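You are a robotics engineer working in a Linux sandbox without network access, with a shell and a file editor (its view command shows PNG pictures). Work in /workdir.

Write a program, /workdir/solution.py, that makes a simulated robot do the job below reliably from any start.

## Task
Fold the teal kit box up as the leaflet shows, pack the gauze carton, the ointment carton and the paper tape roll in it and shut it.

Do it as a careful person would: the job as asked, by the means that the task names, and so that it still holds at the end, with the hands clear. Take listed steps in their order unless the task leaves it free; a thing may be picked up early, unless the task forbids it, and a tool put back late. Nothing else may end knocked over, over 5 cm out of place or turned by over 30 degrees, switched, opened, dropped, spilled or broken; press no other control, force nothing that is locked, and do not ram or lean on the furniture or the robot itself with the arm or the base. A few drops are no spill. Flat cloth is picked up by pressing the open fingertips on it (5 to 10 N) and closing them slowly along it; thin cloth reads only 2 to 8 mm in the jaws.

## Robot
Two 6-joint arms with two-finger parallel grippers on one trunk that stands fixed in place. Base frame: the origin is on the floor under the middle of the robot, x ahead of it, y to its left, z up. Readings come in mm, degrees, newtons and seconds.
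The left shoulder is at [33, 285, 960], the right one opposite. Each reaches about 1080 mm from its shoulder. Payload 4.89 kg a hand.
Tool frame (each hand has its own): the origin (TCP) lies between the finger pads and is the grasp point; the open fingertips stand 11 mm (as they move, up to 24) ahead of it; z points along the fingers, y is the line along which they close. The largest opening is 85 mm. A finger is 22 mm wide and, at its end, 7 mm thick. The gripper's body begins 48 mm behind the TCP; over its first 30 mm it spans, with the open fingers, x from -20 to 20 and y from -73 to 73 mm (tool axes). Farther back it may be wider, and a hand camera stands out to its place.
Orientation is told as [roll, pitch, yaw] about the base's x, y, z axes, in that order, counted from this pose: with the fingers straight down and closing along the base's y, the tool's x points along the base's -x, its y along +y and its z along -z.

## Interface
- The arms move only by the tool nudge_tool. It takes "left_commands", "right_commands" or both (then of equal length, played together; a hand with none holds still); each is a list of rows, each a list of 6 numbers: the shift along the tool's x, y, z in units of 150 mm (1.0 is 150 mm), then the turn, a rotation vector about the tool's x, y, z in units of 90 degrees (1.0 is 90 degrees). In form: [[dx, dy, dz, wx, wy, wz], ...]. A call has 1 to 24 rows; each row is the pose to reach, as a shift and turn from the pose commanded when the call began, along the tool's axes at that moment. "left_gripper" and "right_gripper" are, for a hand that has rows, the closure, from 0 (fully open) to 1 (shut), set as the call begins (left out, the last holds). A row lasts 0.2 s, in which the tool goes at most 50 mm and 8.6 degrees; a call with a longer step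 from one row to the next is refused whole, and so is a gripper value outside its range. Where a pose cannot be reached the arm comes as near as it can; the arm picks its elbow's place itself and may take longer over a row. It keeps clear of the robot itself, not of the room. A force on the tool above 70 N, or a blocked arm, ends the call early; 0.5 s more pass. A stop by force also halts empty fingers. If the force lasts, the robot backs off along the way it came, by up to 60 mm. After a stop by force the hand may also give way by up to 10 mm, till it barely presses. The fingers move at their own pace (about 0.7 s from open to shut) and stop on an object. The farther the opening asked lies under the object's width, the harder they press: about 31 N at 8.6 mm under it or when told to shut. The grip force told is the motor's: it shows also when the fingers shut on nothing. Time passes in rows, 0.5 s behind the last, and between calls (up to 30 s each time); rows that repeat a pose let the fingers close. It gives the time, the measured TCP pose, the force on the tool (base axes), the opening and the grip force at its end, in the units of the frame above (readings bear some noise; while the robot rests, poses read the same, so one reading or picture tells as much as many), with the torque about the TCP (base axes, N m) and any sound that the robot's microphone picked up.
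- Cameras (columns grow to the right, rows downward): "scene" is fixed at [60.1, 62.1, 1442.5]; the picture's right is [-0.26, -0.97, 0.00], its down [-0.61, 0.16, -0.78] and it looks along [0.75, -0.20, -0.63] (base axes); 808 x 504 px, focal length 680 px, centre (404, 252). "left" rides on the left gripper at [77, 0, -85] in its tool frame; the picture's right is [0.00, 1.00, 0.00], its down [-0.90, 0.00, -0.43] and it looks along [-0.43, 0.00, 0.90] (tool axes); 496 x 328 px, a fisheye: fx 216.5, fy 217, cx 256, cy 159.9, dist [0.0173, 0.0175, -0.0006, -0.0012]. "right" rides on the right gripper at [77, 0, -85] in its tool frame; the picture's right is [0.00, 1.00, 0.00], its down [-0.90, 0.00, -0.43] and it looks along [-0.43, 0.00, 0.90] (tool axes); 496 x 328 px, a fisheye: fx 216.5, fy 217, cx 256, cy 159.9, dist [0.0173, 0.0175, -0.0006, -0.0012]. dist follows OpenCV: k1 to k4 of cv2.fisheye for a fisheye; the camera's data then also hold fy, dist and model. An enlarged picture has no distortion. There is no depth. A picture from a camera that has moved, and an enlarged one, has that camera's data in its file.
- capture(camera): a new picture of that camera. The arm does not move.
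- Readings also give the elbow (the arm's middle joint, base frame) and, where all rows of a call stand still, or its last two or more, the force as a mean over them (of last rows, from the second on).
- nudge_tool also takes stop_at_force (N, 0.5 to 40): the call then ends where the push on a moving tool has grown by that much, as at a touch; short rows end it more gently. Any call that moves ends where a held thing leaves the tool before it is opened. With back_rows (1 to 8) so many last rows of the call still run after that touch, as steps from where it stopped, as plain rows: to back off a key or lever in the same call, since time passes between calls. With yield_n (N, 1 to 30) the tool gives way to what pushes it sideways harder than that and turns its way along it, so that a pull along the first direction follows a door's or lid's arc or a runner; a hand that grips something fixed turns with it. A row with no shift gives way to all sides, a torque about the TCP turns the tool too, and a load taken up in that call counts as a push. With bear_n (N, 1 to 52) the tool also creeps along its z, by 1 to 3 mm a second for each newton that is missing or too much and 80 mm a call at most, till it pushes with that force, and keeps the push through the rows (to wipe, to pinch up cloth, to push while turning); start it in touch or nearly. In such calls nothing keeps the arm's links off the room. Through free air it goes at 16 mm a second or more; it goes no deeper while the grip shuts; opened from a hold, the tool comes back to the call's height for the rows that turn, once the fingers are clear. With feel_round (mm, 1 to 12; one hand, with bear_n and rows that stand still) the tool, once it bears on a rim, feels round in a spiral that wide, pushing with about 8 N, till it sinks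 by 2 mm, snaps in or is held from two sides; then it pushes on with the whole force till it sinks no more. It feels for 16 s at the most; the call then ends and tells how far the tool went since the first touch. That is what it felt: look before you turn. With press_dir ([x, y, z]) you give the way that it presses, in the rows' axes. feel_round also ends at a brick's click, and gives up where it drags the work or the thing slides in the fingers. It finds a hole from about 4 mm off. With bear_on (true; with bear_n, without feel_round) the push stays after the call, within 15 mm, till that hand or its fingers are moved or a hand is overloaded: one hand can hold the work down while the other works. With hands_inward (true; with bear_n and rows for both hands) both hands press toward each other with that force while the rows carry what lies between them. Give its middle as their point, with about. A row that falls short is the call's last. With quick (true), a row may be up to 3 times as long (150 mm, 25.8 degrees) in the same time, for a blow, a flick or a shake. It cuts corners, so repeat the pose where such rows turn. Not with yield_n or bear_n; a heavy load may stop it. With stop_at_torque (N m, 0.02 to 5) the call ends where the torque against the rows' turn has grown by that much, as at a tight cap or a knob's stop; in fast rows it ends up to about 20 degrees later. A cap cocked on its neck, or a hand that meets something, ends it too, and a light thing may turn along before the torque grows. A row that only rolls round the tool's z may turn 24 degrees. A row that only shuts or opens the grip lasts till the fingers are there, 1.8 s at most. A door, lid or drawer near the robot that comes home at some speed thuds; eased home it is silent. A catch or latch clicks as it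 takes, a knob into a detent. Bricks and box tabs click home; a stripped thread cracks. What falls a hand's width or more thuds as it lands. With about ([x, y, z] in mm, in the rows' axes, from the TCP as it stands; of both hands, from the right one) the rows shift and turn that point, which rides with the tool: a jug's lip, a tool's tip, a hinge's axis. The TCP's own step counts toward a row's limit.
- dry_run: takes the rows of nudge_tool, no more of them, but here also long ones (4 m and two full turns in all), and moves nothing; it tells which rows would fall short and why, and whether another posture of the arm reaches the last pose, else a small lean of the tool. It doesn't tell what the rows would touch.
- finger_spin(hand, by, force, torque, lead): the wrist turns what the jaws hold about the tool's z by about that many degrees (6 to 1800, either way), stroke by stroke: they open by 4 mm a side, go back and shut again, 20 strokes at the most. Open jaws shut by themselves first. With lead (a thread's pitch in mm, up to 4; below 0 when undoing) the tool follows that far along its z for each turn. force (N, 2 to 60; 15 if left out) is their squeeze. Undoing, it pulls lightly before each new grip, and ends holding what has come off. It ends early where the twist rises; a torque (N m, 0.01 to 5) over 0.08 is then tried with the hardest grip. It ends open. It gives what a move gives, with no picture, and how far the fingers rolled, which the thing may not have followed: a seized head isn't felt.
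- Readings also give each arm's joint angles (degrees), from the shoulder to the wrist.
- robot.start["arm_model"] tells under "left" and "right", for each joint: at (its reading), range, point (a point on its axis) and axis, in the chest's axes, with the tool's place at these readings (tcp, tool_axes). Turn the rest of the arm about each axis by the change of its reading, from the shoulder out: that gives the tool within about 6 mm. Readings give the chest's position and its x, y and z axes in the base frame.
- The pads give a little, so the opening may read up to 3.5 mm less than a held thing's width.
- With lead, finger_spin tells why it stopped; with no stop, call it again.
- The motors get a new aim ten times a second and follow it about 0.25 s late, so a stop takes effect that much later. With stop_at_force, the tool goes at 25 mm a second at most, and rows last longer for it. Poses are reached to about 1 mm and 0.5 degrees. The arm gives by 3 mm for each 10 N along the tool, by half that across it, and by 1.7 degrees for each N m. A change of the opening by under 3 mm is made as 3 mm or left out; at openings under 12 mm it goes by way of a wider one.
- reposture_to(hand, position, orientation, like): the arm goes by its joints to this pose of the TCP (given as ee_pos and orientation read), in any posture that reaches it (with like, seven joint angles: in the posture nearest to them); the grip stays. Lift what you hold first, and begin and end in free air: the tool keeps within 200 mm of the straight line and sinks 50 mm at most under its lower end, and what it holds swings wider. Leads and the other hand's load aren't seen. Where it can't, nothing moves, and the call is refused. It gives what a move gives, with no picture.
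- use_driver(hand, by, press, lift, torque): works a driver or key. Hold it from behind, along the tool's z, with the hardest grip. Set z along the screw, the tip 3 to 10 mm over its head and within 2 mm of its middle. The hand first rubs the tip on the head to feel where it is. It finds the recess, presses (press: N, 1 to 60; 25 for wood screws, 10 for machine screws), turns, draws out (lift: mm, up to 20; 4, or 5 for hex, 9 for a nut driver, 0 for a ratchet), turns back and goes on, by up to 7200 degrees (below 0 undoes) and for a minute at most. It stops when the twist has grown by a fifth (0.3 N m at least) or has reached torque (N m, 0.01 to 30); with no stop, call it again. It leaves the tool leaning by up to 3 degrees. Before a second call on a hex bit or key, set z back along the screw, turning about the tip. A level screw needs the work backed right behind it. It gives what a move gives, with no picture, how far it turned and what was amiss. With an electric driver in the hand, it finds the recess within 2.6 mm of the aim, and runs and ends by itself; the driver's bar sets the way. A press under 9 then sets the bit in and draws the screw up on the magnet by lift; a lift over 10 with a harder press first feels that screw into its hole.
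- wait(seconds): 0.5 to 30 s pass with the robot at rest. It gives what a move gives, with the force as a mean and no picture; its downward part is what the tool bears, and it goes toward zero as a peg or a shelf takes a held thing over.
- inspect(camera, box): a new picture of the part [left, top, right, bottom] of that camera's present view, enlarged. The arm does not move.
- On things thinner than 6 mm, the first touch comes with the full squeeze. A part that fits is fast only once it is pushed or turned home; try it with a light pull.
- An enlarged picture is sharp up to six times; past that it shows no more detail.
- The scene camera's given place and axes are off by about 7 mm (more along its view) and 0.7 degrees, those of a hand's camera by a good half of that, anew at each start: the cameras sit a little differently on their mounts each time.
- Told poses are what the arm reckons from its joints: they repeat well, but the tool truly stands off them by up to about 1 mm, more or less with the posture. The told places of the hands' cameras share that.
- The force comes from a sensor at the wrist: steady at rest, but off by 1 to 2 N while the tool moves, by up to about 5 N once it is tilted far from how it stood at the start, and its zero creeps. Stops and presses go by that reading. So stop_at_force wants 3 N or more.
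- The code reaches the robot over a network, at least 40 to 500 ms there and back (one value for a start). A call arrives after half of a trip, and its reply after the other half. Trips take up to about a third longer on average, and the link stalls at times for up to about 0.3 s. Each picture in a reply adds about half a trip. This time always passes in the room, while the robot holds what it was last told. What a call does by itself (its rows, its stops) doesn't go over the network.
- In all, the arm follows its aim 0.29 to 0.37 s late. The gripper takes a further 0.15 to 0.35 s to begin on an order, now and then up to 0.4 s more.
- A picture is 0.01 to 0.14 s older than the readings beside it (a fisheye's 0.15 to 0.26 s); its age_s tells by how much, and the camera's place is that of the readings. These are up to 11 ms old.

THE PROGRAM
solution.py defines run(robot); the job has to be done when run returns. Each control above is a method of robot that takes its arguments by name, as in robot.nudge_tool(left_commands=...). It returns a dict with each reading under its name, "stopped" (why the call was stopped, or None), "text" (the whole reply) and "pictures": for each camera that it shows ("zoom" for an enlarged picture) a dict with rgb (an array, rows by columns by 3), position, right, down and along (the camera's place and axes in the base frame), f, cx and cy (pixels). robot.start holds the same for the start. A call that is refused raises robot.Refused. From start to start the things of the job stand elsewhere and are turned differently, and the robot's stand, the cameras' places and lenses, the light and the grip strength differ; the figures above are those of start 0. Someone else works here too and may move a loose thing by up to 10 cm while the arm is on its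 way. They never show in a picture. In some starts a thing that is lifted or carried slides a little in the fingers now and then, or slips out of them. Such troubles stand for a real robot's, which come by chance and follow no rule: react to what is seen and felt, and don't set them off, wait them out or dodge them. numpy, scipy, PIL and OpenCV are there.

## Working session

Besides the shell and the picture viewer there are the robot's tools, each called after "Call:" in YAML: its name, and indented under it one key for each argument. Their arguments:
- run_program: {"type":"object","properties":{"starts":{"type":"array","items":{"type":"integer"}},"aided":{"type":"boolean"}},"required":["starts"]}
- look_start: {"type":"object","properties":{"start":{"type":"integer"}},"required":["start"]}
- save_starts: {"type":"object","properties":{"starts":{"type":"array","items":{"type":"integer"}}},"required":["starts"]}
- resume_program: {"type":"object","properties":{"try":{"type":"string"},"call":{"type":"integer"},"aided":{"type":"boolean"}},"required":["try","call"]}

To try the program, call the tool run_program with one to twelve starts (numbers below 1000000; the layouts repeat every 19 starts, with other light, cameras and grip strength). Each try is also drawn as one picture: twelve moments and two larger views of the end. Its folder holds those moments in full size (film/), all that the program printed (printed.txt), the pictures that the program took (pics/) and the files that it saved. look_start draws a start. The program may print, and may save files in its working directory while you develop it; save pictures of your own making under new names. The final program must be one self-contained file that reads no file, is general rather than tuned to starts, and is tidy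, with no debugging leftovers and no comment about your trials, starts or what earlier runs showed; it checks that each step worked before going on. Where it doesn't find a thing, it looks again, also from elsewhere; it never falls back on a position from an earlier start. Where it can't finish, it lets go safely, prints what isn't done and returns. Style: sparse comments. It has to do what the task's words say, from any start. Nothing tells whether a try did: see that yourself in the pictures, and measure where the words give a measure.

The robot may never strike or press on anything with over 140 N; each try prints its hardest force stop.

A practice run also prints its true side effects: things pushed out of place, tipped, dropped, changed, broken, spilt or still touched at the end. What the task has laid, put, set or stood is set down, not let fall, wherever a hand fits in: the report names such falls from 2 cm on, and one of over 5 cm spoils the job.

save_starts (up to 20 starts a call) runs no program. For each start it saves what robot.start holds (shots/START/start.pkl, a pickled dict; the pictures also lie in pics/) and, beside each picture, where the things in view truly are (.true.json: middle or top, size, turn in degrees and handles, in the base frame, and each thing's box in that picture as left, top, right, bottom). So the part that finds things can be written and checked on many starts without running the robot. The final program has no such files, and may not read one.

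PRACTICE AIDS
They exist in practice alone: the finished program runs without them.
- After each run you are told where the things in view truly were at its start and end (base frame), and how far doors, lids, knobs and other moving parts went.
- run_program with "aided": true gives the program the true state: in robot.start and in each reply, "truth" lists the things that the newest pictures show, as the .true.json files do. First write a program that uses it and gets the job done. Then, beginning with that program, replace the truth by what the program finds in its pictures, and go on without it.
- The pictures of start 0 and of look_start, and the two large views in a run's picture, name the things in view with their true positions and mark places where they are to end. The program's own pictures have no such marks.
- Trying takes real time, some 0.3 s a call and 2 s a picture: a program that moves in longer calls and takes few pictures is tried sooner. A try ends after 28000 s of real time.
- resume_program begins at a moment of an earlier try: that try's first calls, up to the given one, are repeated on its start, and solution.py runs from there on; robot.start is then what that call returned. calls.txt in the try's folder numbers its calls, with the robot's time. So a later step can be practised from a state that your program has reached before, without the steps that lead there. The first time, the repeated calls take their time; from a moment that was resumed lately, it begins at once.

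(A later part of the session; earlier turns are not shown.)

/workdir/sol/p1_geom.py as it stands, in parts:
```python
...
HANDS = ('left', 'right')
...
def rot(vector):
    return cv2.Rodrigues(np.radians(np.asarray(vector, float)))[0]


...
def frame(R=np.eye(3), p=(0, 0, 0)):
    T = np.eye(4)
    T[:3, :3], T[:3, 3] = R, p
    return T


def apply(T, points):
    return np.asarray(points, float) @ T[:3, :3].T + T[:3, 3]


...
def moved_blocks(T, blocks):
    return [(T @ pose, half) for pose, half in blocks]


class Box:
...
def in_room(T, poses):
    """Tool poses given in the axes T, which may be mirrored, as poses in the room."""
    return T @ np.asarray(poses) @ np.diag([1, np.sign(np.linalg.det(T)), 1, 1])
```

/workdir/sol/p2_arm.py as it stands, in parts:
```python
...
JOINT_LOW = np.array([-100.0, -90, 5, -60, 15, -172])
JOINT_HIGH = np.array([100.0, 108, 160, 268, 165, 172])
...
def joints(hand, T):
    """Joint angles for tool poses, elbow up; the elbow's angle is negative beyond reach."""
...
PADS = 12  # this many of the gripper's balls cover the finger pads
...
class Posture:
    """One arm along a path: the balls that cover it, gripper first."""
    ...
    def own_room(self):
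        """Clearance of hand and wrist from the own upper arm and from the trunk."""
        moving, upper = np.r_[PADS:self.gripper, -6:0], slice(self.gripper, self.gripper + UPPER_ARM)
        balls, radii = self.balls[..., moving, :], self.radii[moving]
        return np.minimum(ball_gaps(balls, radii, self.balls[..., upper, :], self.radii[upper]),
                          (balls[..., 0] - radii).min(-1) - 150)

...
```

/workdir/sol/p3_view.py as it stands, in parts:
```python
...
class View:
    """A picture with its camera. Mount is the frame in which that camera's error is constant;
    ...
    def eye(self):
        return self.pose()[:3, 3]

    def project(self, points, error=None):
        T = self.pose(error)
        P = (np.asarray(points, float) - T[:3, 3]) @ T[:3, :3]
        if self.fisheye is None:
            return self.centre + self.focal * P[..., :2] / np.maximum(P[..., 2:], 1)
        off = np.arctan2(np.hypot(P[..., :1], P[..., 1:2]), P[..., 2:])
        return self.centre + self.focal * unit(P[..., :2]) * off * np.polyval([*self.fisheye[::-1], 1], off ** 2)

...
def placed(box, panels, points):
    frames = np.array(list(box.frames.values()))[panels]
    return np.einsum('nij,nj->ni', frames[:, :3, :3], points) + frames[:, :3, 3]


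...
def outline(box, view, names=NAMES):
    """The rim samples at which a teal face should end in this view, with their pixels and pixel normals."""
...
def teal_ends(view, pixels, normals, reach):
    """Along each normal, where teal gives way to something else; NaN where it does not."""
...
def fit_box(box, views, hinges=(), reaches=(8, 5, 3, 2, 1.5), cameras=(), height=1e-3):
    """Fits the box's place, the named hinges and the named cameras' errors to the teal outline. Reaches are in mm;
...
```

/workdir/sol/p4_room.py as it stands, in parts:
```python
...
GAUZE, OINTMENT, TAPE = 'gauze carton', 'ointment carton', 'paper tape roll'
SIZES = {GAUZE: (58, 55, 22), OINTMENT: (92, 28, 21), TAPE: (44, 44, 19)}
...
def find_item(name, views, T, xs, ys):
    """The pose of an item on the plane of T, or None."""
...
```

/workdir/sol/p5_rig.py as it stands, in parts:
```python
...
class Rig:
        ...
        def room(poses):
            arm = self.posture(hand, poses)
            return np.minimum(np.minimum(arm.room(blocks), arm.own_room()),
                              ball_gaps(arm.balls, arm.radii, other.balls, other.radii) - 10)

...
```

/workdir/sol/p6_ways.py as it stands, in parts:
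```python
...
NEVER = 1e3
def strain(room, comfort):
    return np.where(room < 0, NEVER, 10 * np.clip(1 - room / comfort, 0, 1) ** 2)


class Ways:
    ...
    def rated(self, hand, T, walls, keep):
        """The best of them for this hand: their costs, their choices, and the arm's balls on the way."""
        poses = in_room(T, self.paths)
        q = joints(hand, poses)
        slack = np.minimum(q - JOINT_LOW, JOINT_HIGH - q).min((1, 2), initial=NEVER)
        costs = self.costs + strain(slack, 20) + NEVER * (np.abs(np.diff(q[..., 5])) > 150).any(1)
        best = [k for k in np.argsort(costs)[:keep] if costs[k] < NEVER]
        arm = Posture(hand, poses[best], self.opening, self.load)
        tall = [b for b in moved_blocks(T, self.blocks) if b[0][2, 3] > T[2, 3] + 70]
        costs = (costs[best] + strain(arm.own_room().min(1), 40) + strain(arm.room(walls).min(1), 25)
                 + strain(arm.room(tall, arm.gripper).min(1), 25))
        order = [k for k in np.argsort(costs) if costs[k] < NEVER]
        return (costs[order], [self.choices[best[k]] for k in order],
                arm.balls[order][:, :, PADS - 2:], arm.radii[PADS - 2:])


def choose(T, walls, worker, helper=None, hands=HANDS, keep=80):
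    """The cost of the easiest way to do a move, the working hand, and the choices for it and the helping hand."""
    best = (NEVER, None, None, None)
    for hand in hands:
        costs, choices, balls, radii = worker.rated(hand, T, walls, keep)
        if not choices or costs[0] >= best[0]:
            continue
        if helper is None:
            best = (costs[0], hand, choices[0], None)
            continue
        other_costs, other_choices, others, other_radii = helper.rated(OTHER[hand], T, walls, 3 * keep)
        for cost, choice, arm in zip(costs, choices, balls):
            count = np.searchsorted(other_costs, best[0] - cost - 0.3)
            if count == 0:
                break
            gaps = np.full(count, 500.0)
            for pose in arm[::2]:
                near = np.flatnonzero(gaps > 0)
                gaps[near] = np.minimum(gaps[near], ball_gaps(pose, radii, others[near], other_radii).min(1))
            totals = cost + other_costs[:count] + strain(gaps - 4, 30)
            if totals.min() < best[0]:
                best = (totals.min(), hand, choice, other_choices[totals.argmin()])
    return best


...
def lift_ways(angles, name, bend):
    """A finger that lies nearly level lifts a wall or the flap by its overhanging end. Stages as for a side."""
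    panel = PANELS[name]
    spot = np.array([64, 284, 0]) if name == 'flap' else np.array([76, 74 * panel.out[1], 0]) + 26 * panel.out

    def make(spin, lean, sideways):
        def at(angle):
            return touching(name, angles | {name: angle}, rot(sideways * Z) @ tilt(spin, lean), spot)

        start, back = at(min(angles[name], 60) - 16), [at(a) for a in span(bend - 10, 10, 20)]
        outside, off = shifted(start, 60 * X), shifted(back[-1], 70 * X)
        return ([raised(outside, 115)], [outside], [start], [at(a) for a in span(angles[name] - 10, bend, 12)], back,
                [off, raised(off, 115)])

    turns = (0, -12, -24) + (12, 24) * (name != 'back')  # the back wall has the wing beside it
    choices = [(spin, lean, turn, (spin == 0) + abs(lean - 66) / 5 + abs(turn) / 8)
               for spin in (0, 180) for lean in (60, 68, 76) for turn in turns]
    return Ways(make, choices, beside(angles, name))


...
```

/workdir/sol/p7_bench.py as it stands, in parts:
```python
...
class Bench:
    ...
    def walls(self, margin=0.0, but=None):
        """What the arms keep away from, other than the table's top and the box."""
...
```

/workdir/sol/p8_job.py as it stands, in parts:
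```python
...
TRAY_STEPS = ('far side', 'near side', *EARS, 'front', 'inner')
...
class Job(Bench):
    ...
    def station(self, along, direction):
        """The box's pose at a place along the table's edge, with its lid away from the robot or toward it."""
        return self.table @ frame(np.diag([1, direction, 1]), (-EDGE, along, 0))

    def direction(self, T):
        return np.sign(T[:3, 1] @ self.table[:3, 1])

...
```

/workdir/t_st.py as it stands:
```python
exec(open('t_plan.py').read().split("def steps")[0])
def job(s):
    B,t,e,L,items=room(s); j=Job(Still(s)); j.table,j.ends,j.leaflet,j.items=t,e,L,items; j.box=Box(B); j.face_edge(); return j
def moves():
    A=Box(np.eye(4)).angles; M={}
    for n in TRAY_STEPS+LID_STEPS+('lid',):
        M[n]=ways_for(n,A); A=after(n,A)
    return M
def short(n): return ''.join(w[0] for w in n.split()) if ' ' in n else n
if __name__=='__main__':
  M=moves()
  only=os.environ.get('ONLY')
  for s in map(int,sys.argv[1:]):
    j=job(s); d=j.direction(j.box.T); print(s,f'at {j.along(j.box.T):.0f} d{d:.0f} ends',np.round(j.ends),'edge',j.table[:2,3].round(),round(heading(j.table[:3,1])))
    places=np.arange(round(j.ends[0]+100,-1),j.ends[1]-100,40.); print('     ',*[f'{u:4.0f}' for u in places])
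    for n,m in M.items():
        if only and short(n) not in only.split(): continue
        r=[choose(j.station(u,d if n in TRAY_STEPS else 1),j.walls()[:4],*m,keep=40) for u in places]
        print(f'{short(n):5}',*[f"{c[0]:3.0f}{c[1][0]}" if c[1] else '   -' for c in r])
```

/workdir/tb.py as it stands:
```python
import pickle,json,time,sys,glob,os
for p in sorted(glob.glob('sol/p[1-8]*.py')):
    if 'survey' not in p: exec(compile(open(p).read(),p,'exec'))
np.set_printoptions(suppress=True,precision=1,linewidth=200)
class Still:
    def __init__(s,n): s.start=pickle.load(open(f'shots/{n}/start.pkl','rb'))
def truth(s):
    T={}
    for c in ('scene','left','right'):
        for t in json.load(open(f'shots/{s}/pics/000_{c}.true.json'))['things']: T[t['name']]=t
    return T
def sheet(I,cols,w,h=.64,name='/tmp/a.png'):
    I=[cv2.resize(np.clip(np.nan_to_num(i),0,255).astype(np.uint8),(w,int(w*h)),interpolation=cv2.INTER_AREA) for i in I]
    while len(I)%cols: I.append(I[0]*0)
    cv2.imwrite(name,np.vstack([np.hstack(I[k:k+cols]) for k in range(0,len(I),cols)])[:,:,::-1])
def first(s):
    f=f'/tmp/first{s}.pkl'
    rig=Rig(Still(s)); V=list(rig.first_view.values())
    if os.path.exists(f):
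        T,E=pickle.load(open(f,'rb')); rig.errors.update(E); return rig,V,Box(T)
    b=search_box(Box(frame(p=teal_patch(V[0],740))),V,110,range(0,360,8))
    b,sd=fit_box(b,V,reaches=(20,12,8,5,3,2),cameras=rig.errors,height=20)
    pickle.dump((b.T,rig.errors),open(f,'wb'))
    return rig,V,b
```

```bash
cd /workdir && cat > t_why.py <<'E'
exec(open('t_st.py').read().split("if __name__")[0] if False else open('t_st.py').read().rsplit("if __name__",1)[0])
M=moves(); N={short(n):n for n in M}
for a in sys.argv[1:]:
    s,n,*us=a.split(':'); j=job(int(s)); walls=j.walls()[:4]; name=N[n]; d=j.direction(j.box.T) if name in TRAY_STEPS else 1; print(a,'leaflet',apply(np.linalg.inv(j.table),j.leaflet[:3,3]).round())
    for u in map(float,us):
        T=j.station(u,d); out=[]
        for w in M[name]:
            for h in HANDS:
                c,ch,_,_=w.rated(h,T,walls,300); P=in_room(T,w.paths); q=joints(h,P); sl=np.minimum(q-JOINT_LOW,JOINT_HIGH-q).min(1); k=sl.min(1).argmax(); ok=sl.min(1)>0
                o=f'{h[0]} {len(ch)}/{ok.sum()} '
                if ch: o+=f'{c[0]:.0f}{[round(float(v)) for v in ch[0]]}'
                elif ok.any():
                    arm=Posture(h,P[ok],w.opening); o+=f'own{arm.own_room().min(1).max():.0f} walls{[round(arm.room([b]).min(1).max()) for b in walls]}'
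                else: o+=f'q{sl[k].argmin()+1}:{sl[k].min():.0f}'
                out.append(o)
        c=choose(T,walls,*M[name]); print(f'{u:5.0f}',' | '.join(out),'=>',round(c[0]),c[1],*[[round(float(v)) for v in x] for x in c[2:] if x])
E
export OMP_NUM_THREADS=1; python t_why.py 12:fs:-320:-240:-160:-80:0:80 12:fw:-320:-160:-80 12:inner:-240:-160:-120 18:inner:-60:20 9:front:-220:-140:-60:20 9:back:-260:-180 12:lid:-240:0:80
```

```text
12:fs:-320:-240:-160:-80:0:80 leaflet [-352.   12.    0.]
 -320 l 33/90 9[0, 27, 0] | r 19/51 3[180, 27, -15] | l 8/10 0[90, 0] | r 10/10 0[90, 0] => 16 left [0, 27, 30] [90, -10]
 -240 l 30/120 9[180, 27, -15] | r 33/33 2[180, 35, -30] | l 10/10 0[90, 0] | r 10/10 0[90, 0] => 22 left [150, 27, 0] [90, 20]
 -160 l 33/155 8[0, 27, -30] | r 11/11 5[0, 27, -30] | l 10/10 0[90, 0] | r 10/10 0[90, 0] => 19 left [0, 27, -15] [90, 20]
  -80 l 11/157 10[0, 27, -30] | r 0/0 q3:-6 | l 10/10 0[90, 0] | r 10/10 0[90, 0] => 1000 None
    0 l 1/158 16[90, 27, -30] | r 0/0 q3:-17 | l 10/10 0[90, 0] | r 10/10 0[90, 0] => 1000 None
   80 l 0/158 own273 walls[66, -4, 404, 58] | r 0/0 q3:-30 | l 10/10 0[90, 0] | r 8/8 0[90, 0] => 1000 None
12:fw:-320:-160:-80 leaflet [-352.   12.    0.]
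 -320 l 40/157 4[0, 27, -30] | r 12/12 3[0, 27, -30] | l 10/10 0[90, 0] | r 10/10 0[90, 0] => 7 left [0, 27, -30] [90, 20]
 -160 l 11/159 9[0, 27, -30] | r 0/0 q3:-20 | l 10/10 0[90, 0] | r 8/8 0[90, 0] => 13 left [0, 27, -30] [90, 0]
  -80 l 11/160 11[0, 27, -30] | r 0/0 q3:-34 | l 10/10 0[90, 0] | r 6/6 1[90, -10] => 19 left [0, 27, -30] [270, 0]
12:inner:-240:-160:-120 leaflet [-352.   12.    0.]
 -240 l 0/6 own-148 walls[148, 78, 500, 303] | r 0/9 own-124 walls[473, 403, 500, 303] | l 233/233 0[0, 25, 3, 0, 0, 0] | r 237/237 0[0, 25, 3, 0, 0, 0] => 1000 None
 -160 l 0/8 own-86 walls[148, 78, 500, 292] | r 0/10 own-57 walls[473, 403, 500, 293] | l 235/235 0[0, 25, 3, 0, 0, 0] | r 235/235 0[0, 25, 3, 0, 0, 0] => 1000 None
 -120 l 0/8 own-52 walls[148, 78, 500, 289] | r 0/10 own-23 walls[473, 403, 500, 293] | l 238/238 0[0, 25, 3, 0, 0, 0] | r 232/232 0[0, 25, 3, 0, 0, 0] => 1000 None
18:inner:-60:20 leaflet [-350.  -10.    0.]
  -60 l 0/0 q3:-8 | r 0/0 q3:-35 | l 240/240 0[0, 25, 3, 0, 0, 0] | r 235/235 0[0, 25, 3, 0, 0, 0] => 1000 None
   20 l 0/0 q3:-31 | r 0/0 q3:-58 | l 240/240 0[0, 25, 3, 0, 0, 0] | r 193/193 0[0, 25, 3, 0, 0, 0] => 1000 None
9:front:-220:-140:-60:20 leaflet [-349.  -10.    0.]
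 -220 l 0/22 own-81 walls[277, 208, 500, 384] | r 0/0 q2:-109 | l 191/191 0[10, -5, 3, 30, 0, 0] | r 192/192 0[10, -5, 3, 30, 0, 0] => 1000 None
 -140 l 0/16 own-62 walls[277, 208, 500, 375] | r 0/0 q3:-13 | l 169/169 0[10, -5, 3, 30, 0, 0] | r 195/195 0[10, -5, 3, 30, 0, 0] => 1000 None
  -60 l 0/10 own-43 walls[277, 208, 500, 374] | r 0/0 q3:-2 | l 110/110 0[10, -5, 3, 30, 0, 0] | r 196/196 0[10, -5, 3, 30, 0, 0] => 1000 None
   20 l 0/4 own-15 walls[277, 208, 500, 373] | r 4/4 10[180, 68, 12] | l 22/22 2[0, 22, 3, 0, 0, -15] | r 194/194 0[10, -5, 3, 30, 0, 0] => 12 right [180, 68, 12] [0, 22, 3, 0, 0, -15]
9:back:-260:-180 leaflet [-349.  -10.    0.]
 -260 l 0/4 own-48 walls[277, 208, 500, 374] | r 0/0 q3:-10 | l 142/160 0[10, 5, 3, 30, 0, 0] | r 141/156 0[10, 5, 3, 30, 0, 0] => 1000 None
 -180 l 0/0 q3:-15 | r 0/0 q3:-1 | l 142/160 0[10, 5, 3, 30, 0, 0] | r 136/153 0[10, 5, 3, 30, 0, 0] => 1000 None
12:lid:-240:0:80 leaflet [-352.   12.    0.]
 -240 l 0/0 q3:-13 | r 6/6 4[180, 60, 0] | l 0/5 own-72 walls[148, 78, 500, 305] | r 0/8 own-35 walls[457, 388, 500, 311] => 1000 None
    0 l 0/0 q3:-73 | r 0/0 q3:-12 | l 8/8 0[0, 90, 0] | r 8/8 0[0, 90, 0] => 1000 None
   80 l 0/0 q3:-97 | r 0/0 q3:-35 | l 8/8 0[0, 90, 0] | r 8/8 0[0, 90, 0] => 1000 None
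```

```bash
cd /workdir && python - <<'E'
p='sol/p6_ways.py'; s=open(p).read()
old=s[s.index("        best = [k for k in np.argsort(costs)[:keep] if costs[k] < NEVER]"):s.index("def choose(")]
new='''        tall = [b for b in moved_blocks(T, self.blocks) if b[0][2, 3] > T[2, 3] + 70]
        left, good = [k for k in np.argsort(costs) if costs[k] < NEVER], []
        while left and len(good) < keep / 2:
            batch, left = left[:keep], left[keep:]
            arm = Posture(hand, poses[batch], self.opening, self.load)
            costs[batch] += (strain(arm.own_room().min(1), 40) + strain(arm.room(walls).min(1), 25)
                             + strain(arm.room(tall, arm.gripper).min(1), 25))
            good += [k for k in batch if costs[k] < NEVER]
        good.sort(key=costs.__getitem__)
        arm = Posture(hand, poses[good], self.opening, self.load)
        return costs[good], [self.choices[k] for k in good], arm.balls[:, :, PADS - 2:], arm.radii[PADS - 2:]


'''
s=s.replace(old,new)
s=s.replace("""    turns = (0, -12, -24) + (12, 24) * (name != 'back')  # the back wall has the wing beside it
    choices = [(spin, lean, turn, (spin == 0) + abs(lean - 66) / 5 + abs(turn) / 8)
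               for spin in (0, 180) for lean in (60, 68, 76) for turn in turns]
""","""    beside_wing = name == 'back'
    choices = [(spin, lean, turn, (spin == 0) + abs(lean - 64) / 5 + abs(turn) / 8)
               for spin in (0, 180) for lean in (52, 60, 68, 76) for turn in (-24, -12, 0, 12, 24)
               if not beside_wing or (lean >= 60 and turn <= 0)]
""")
open(p,'w').write(s)
s=open('t_st.py').read()
s=s.replace("j.station(u,d if n in TRAY_STEPS else 1)","j.station(u,d if n in TRAY_STEPS or os.environ.get('KEEP') else 1)")
open('t_st.py','w').write(s)
E
export OMP_NUM_THREADS=1; time (KEEP=1 ONLY="fs front back fw nw flap lid" python t_st.py 18 1 3 > /tmp/o1 &  ONLY="fs front back fw flap lid" python t_st.py 12 9 16 > /tmp/o2; wait); cat /tmp/o1 /tmp/o2
```

```text
18 at 38 d-1 ends [-478.  512.] edge [670.  94.] 0
      -380 -340 -300 -260 -220 -180 -140 -100  -60  -20   20   60  100  140  180  220  260  300  340  380
fs     15l  15l  20l  20l  17l  11l  10l  11l  13l  16l    -    -    -    -    -    -    -    -    -    -
front   5r   3r   3r   3r   3r   3r   3r   3r   3r   3r   3r   3r   3r   5r  15r    -    -    -    -    -
back     -  16l  12l  12r   8r   6r   6r   6r   6r   6r   6r   6r   6r   6r   8r  11r  11r    -    -    -
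fw       -    -    -  26l  20l  12l  10l  11l  12l  13l  11l   9l   8l   9l  10l  11l  13l  14l  22l    -
nw       -    -  22r   5r   5r   3r   2r   1r   1r   1r   1r   1r   1r   1r   1r   1r   1r   1r   1r   1r
flap     -    -    -    -    -    -    -  13l  11l   7l   6r   5r   5r   5r   5r   5r   5r   5r   5r   5r
lid      -    -    -    -    -    -    -  20r  12r  12r    -    -    -    -    -    -    -    -    -    -
1 at 44 d-1 ends [-454.  536.] edge [ 574. -232.] -45
      -350 -310 -270 -230 -190 -150 -110  -70  -30   10   50   90  130  170  210  250  290  330  370  410
fs      4l   3l   3l   3l   3l   3l   3l   3l   4l   5l   6l   6l   7l   7l    -    -    -    -    -    -
front  10l   8l   5l   4l   6l   6l   5r   4r   3r   3r   3r   4r   4r   5r   6r    -    -    -    -    -
back     -    -    -    -    -    -    -  10l   8l   7l   6l    -    -    -    -    -    -    -    -    -
fw       -    -    -  11l   6l   6l   4l   3l   3l   3l   3l   3l   3l   3l   3l   4l   5l   6l   7l    -
nw       -    -    -    -    -    -    -    -  11r   8r   6r   3r   2r   2l   2l   2r   1r   1r   2r   3r
flap     -    -    -    -    -    -    -    -    -    -    -    -    -  16l   8l   6l   6l   6l   6l    -
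lid      -    -    -    -    -    -    -    -    -    -    -    -    -    -    -    -    -    -    -    -
3 at 45 d-1 ends [-551.  439.] edge [ 586. -382.] -45
      -450 -410 -370 -330 -290 -250 -210 -170 -130  -90  -50  -10   30   70  110  150  190  230  270  310
fs     21r  10l   6l   5l   4r   3r   6r   6r   6r   7r  11l    -    -    -    -    -    -    -    -    -
front    -    -    -  15r  10r   7r   4r   4r   3r   3r   4r   4r   4r   4r   9r    -    -    -    -    -
back     -    -    -    -    -    -    -    -    -    -    -    -    -    -    -    -    -    -    -    -
fw       -    -    -    -    -    -  12l   6l   5l   5l   4r   4r   4r   5r   7l   7l  15l  19l  16l    -
nw       -    -    -    -    -    -    -    -    -    -  10r   6r   3r   2r   2r   2r   2r   1r   2r    -
flap     -    -    -    -    -    -    -    -    -    -    -    -    -    -    -  13l  10l    -  16r    -
lid      -    -    -    -    -    -    -    -    -    -    -    -    -    -    -    -    -    -    -    -
12 at -40 d1 ends [-499.  491.] edge [679.  95.] 0
      -400 -360 -320 -280 -240 -200 -160 -120  -80  -40    0   40   80  120  160  200  240  280  320  360
fs     17l  14l  16l  19l  17l  11l  10l  10l  12l  15l  19l    -    -    -    -    -    -    -    -    -
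front    -  20l  11l   8l   7l   4r   3r   3r   3r   3r   3r   3r   3r   3r   3r   3r   3r   4r  10r    -
back   14r   6r   5r   6r   6r   6r   6r   6r   6r   6r   6r   6r   6r   6r   9r    -    -    -    -    -
fw     14l   9l   7l   8l  10l  11l  13l  14l  19l    -    -    -    -    -    -    -    -    -    -    -
flap    6r   6r   6r   6r   6r   6r   6r   6r   9r    -    -    -    -    -    -    -    -    -    -    -
lid      -    -    -    -    -    -  14r   4r   3r   3r    -    -    -    -    -    -    -    -    -    -
9 at -45 d1 ends [-517.  473.] edge [ 563. -359.] -45
      -420 -380 -340 -300 -260 -220 -180 -140 -100  -60  -20   20   60  100  140  180  220  260  300  340
fs     21r  10l   6l   5l   4r   3r   5r   6r   6r   7r  11l  12l  13l  15l    -    -    -    -    -    -
front    -    -    -    -    -    -    -    -    -    -  14r  13r  13l    -    -    -    -    -    -    -
back     -    -    -    -    -    -    -  12r   8r   6r   6r   6r   7r   7r    -    -    -    -    -    -
fw      4r   4r   4r   6r   7l   7l   8l   8l   9l    -    -    -    -    -    -    -    -    -    -    -
flap    8r   6r   6r   6r   6r   6r   6r   7r   8r    -    -    -    -    -    -    -    -    -    -    -
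lid      -    -    -    -    -    -    -  10r   4r   1r   1r   1r   1r  14r    -    -    -    -    -    -
16 at -37 d1 ends [-522.  468.] edge [ 554. -358.] -47
      -420 -380 -340 -300 -260 -220 -180 -140 -100  -60  -20   20   60  100  140  180  220  260  300  340
fs     22r  10l   6l   5l   5l   4r   4r   6r   6r   6r   9l  10l  11l  13l    -    -    -    -    -    -
front    -    -    -    -    -    -    -    -    -    -  16r  14r  11l    -    -    -    -    -    -    -
back     -    -    -    -    -    -    -    -   9r   7r   6r   6r   7r   7r    -    -    -    -    -    -
fw      4l   4r   4r   4r   7l   7l   7l   7l   8l    -    -    -    -    -    -    -    -    -    -    -
flap   10r   8r   6r   6r   6r   6r   6r   7r   7r  16r    -    -    -    -    -    -    -    -    -    -
lid      -    -    -    -    -    -    -  13r   6r   3r   1r   1r   1r  12r    -    -    -    -    -    -
real	0m18.842s
user	0m29.927s
sys	0m0.188s
```

```bash
cd /workdir && cat > t_ov.py <<'E'
exec(open('tb.py').read())
def load(f):
    V,T,A,TR=pickle.load(open(f,'rb')); out=[]
    for d in V:
        v=View.__new__(View); v.__dict__.update(d); v.rgb=v.rgb.astype(np.float32); out.append(v)
    return out,Box(T,A),TR
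def overlay(box,v,k=2):
    im=cv2.resize(255*(np.clip(v.rgb,0,255)/255)**.7,None,fx=k,fy=k,interpolation=cv2.INTER_CUBIC).astype(np.float32)
    m=cv2.resize(v.clear.astype(np.uint8),im.shape[1::-1],interpolation=cv2.INTER_NEAREST)==0; im[m]=im[m]*.7+[40,0,40]
    panels,flat,px,n=outline(box,v)
    if len(panels):
        size=np.median(np.linalg.norm(placed(box,panels,flat)-v.eye(),axis=1))/v.focal[0]
        f=np.isfinite(teal_ends(v,px,n,max(1.5/size,1.5)))
        for p,ok in zip(px,f): cv2.circle(im,tuple(((p+.5)*k).astype(int)),3,(255,255,0) if ok else (255,0,0),-1)
        cv2.putText(im,f'{v.camera} {f.sum()}/{len(f)}',(10,40),0,1.3,(255,255,255),2)
    return im
if __name__=='__main__':
    I=[]
    for a in sys.argv[2:]:
        V,b,TR=load(glob.glob(f'runs/{sys.argv[1]}*/v{a}.pkl')[0]); b=fit_box(b,V,reaches=(10,6,3,2,1.5))[0]
        I+=[overlay(b,v) for v in V]
    sheet(I,3,620)
E
export OMP_NUM_THREADS=1; python t_ov.py 035 435 465 484
```

```text
(no output)
```

View /tmp/a.png

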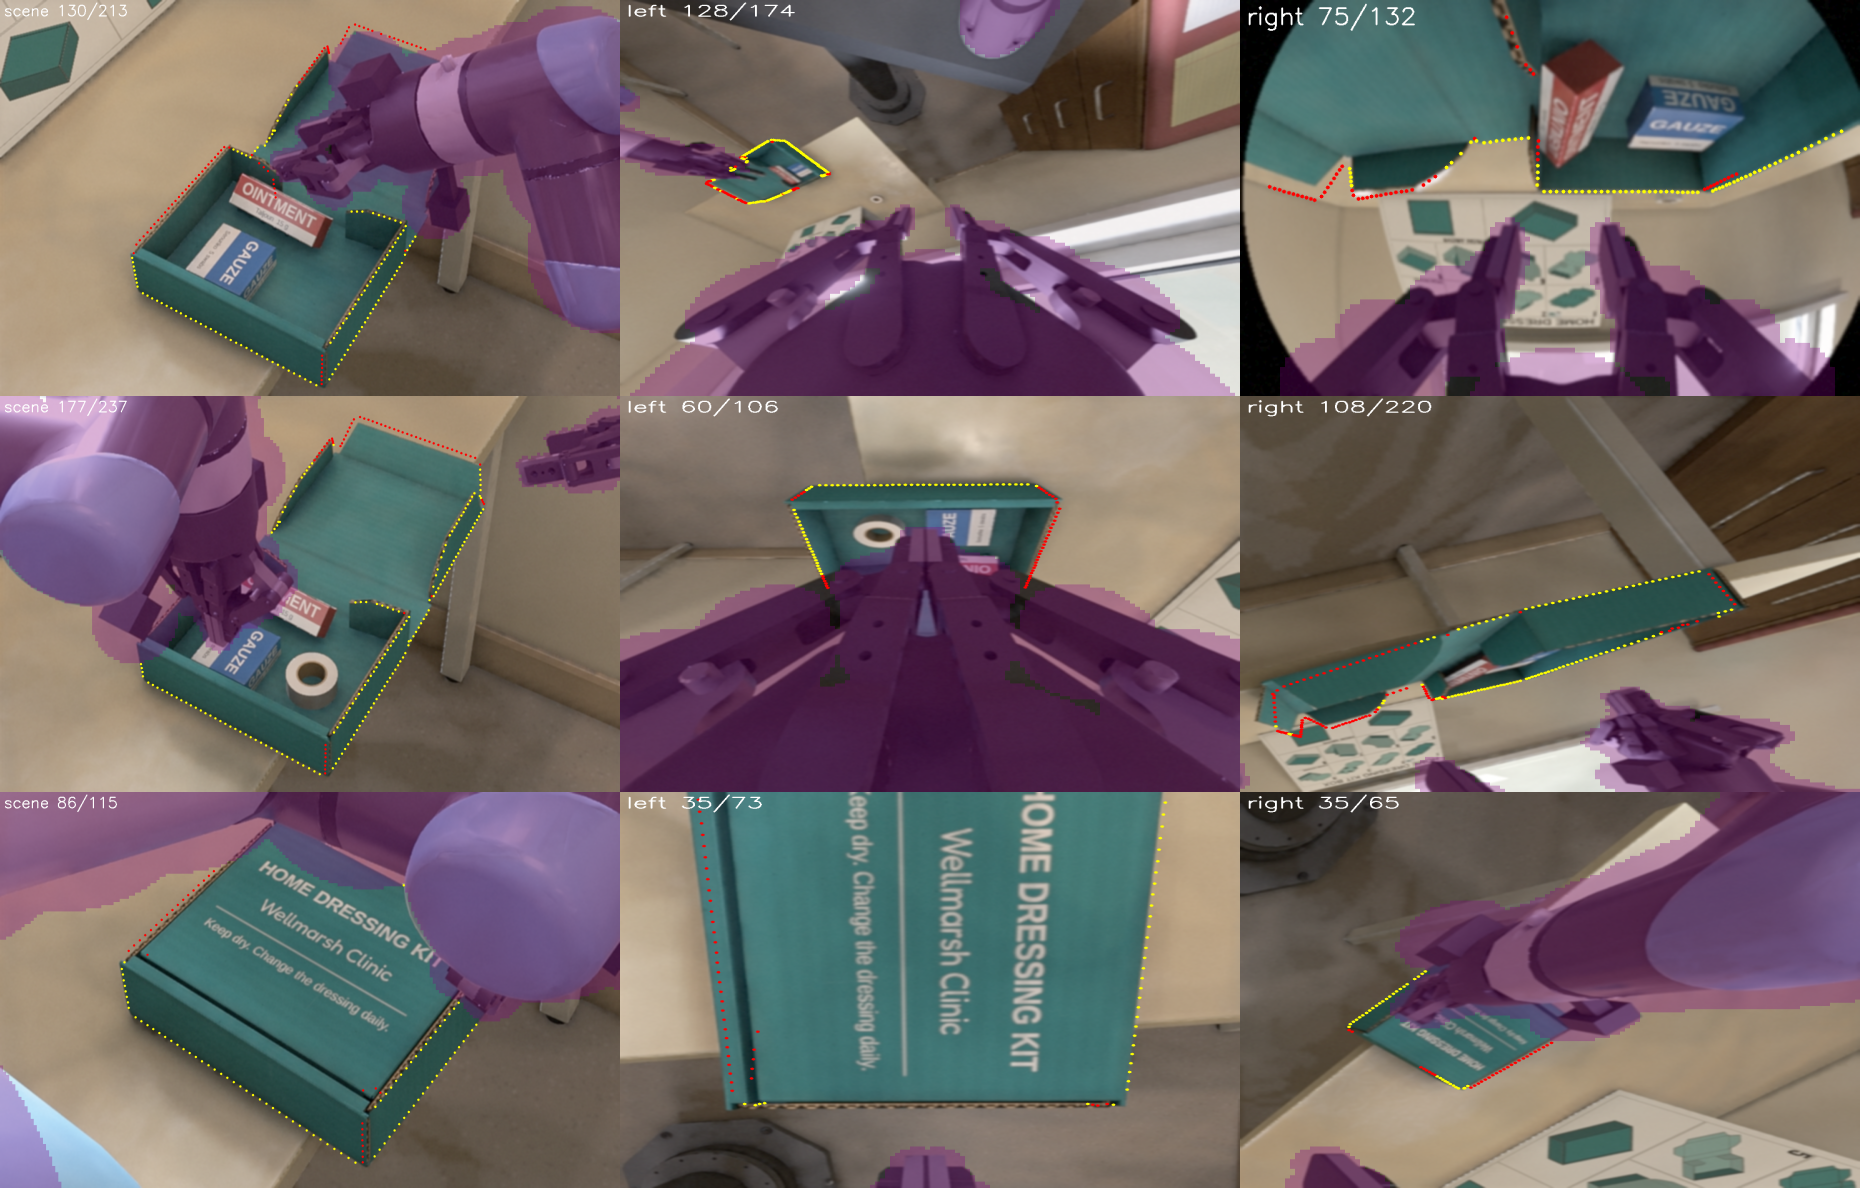

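```bash
cd /workdir && cat > t_it.py <<'E'
exec(open('t_ov.py').read().split("if __name__")[0])
def draw(v,name,poses,k=2):
    im=cv2.resize(255*(np.clip(v.rgb,0,255)/255)**.7,None,fx=k,fy=k,interpolation=cv2.INTER_CUBIC).astype(np.float32)
    m=cv2.resize(v.clear.astype(np.uint8),im.shape[1::-1],interpolation=cv2.INTER_NEAREST)==0; im[m]=im[m]*.8+[20,0,20]
    l,w,h=SIZES[name]
    for P,c in poses:
        if name==TAPE: loop=np.array([22*rot(t*Z)[0]+h*Z for t in range(0,361,20)])
        else: loop=np.array([(-l/2,-w/2,h),(l/2,-w/2,h),(l/2,w/2,h),(-l/2,w/2,h),(-l/2,-w/2,h)])
        cv2.polylines(im,[((v.project(apply(P,loop))+.5)*k).astype(np.int32)],False,c,2)
    return im
def true_pose(TR,name):
    t=TR[name]; return frame(rot(t['yaw']*Z),[*t['centre'][:2],t['centre'][2]-SIZES[name][2]/2])
if __name__=='__main__':
    I=[]
    for a in sys.argv[2:]:
        a,n=a.split(':'); name=next(k for k in SIZES if k[0]==n)
        V,b,TR=load(glob.glob(f'runs/{sys.argv[1]}*/v{a}.pkl')[0]); G=true_pose(TR,name)
        P=find_item(name,V,frame(p=G[:3,3]),*[np.arange(-170,170,3.0)]*2); print(a,(P-G)[:2,3],G[:3,3])
        I+=[draw(v,name,[(G,(0,255,0)),(P,(255,255,0))]) for v in V]+[np.zeros((9,9,3))]*(3-len(V))
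    sheet(I,3,620)
E
export OMP_NUM_THREADS=1; python t_it.py 035 408:o 418:o 455:p
```

```text
408 [-16.  10.] [1105.  -297.   739.5]
418 [-16.    9.5] [1105.  -297.   739.5]
455 [-5. -3.] [576.  -76.  742.5]
```

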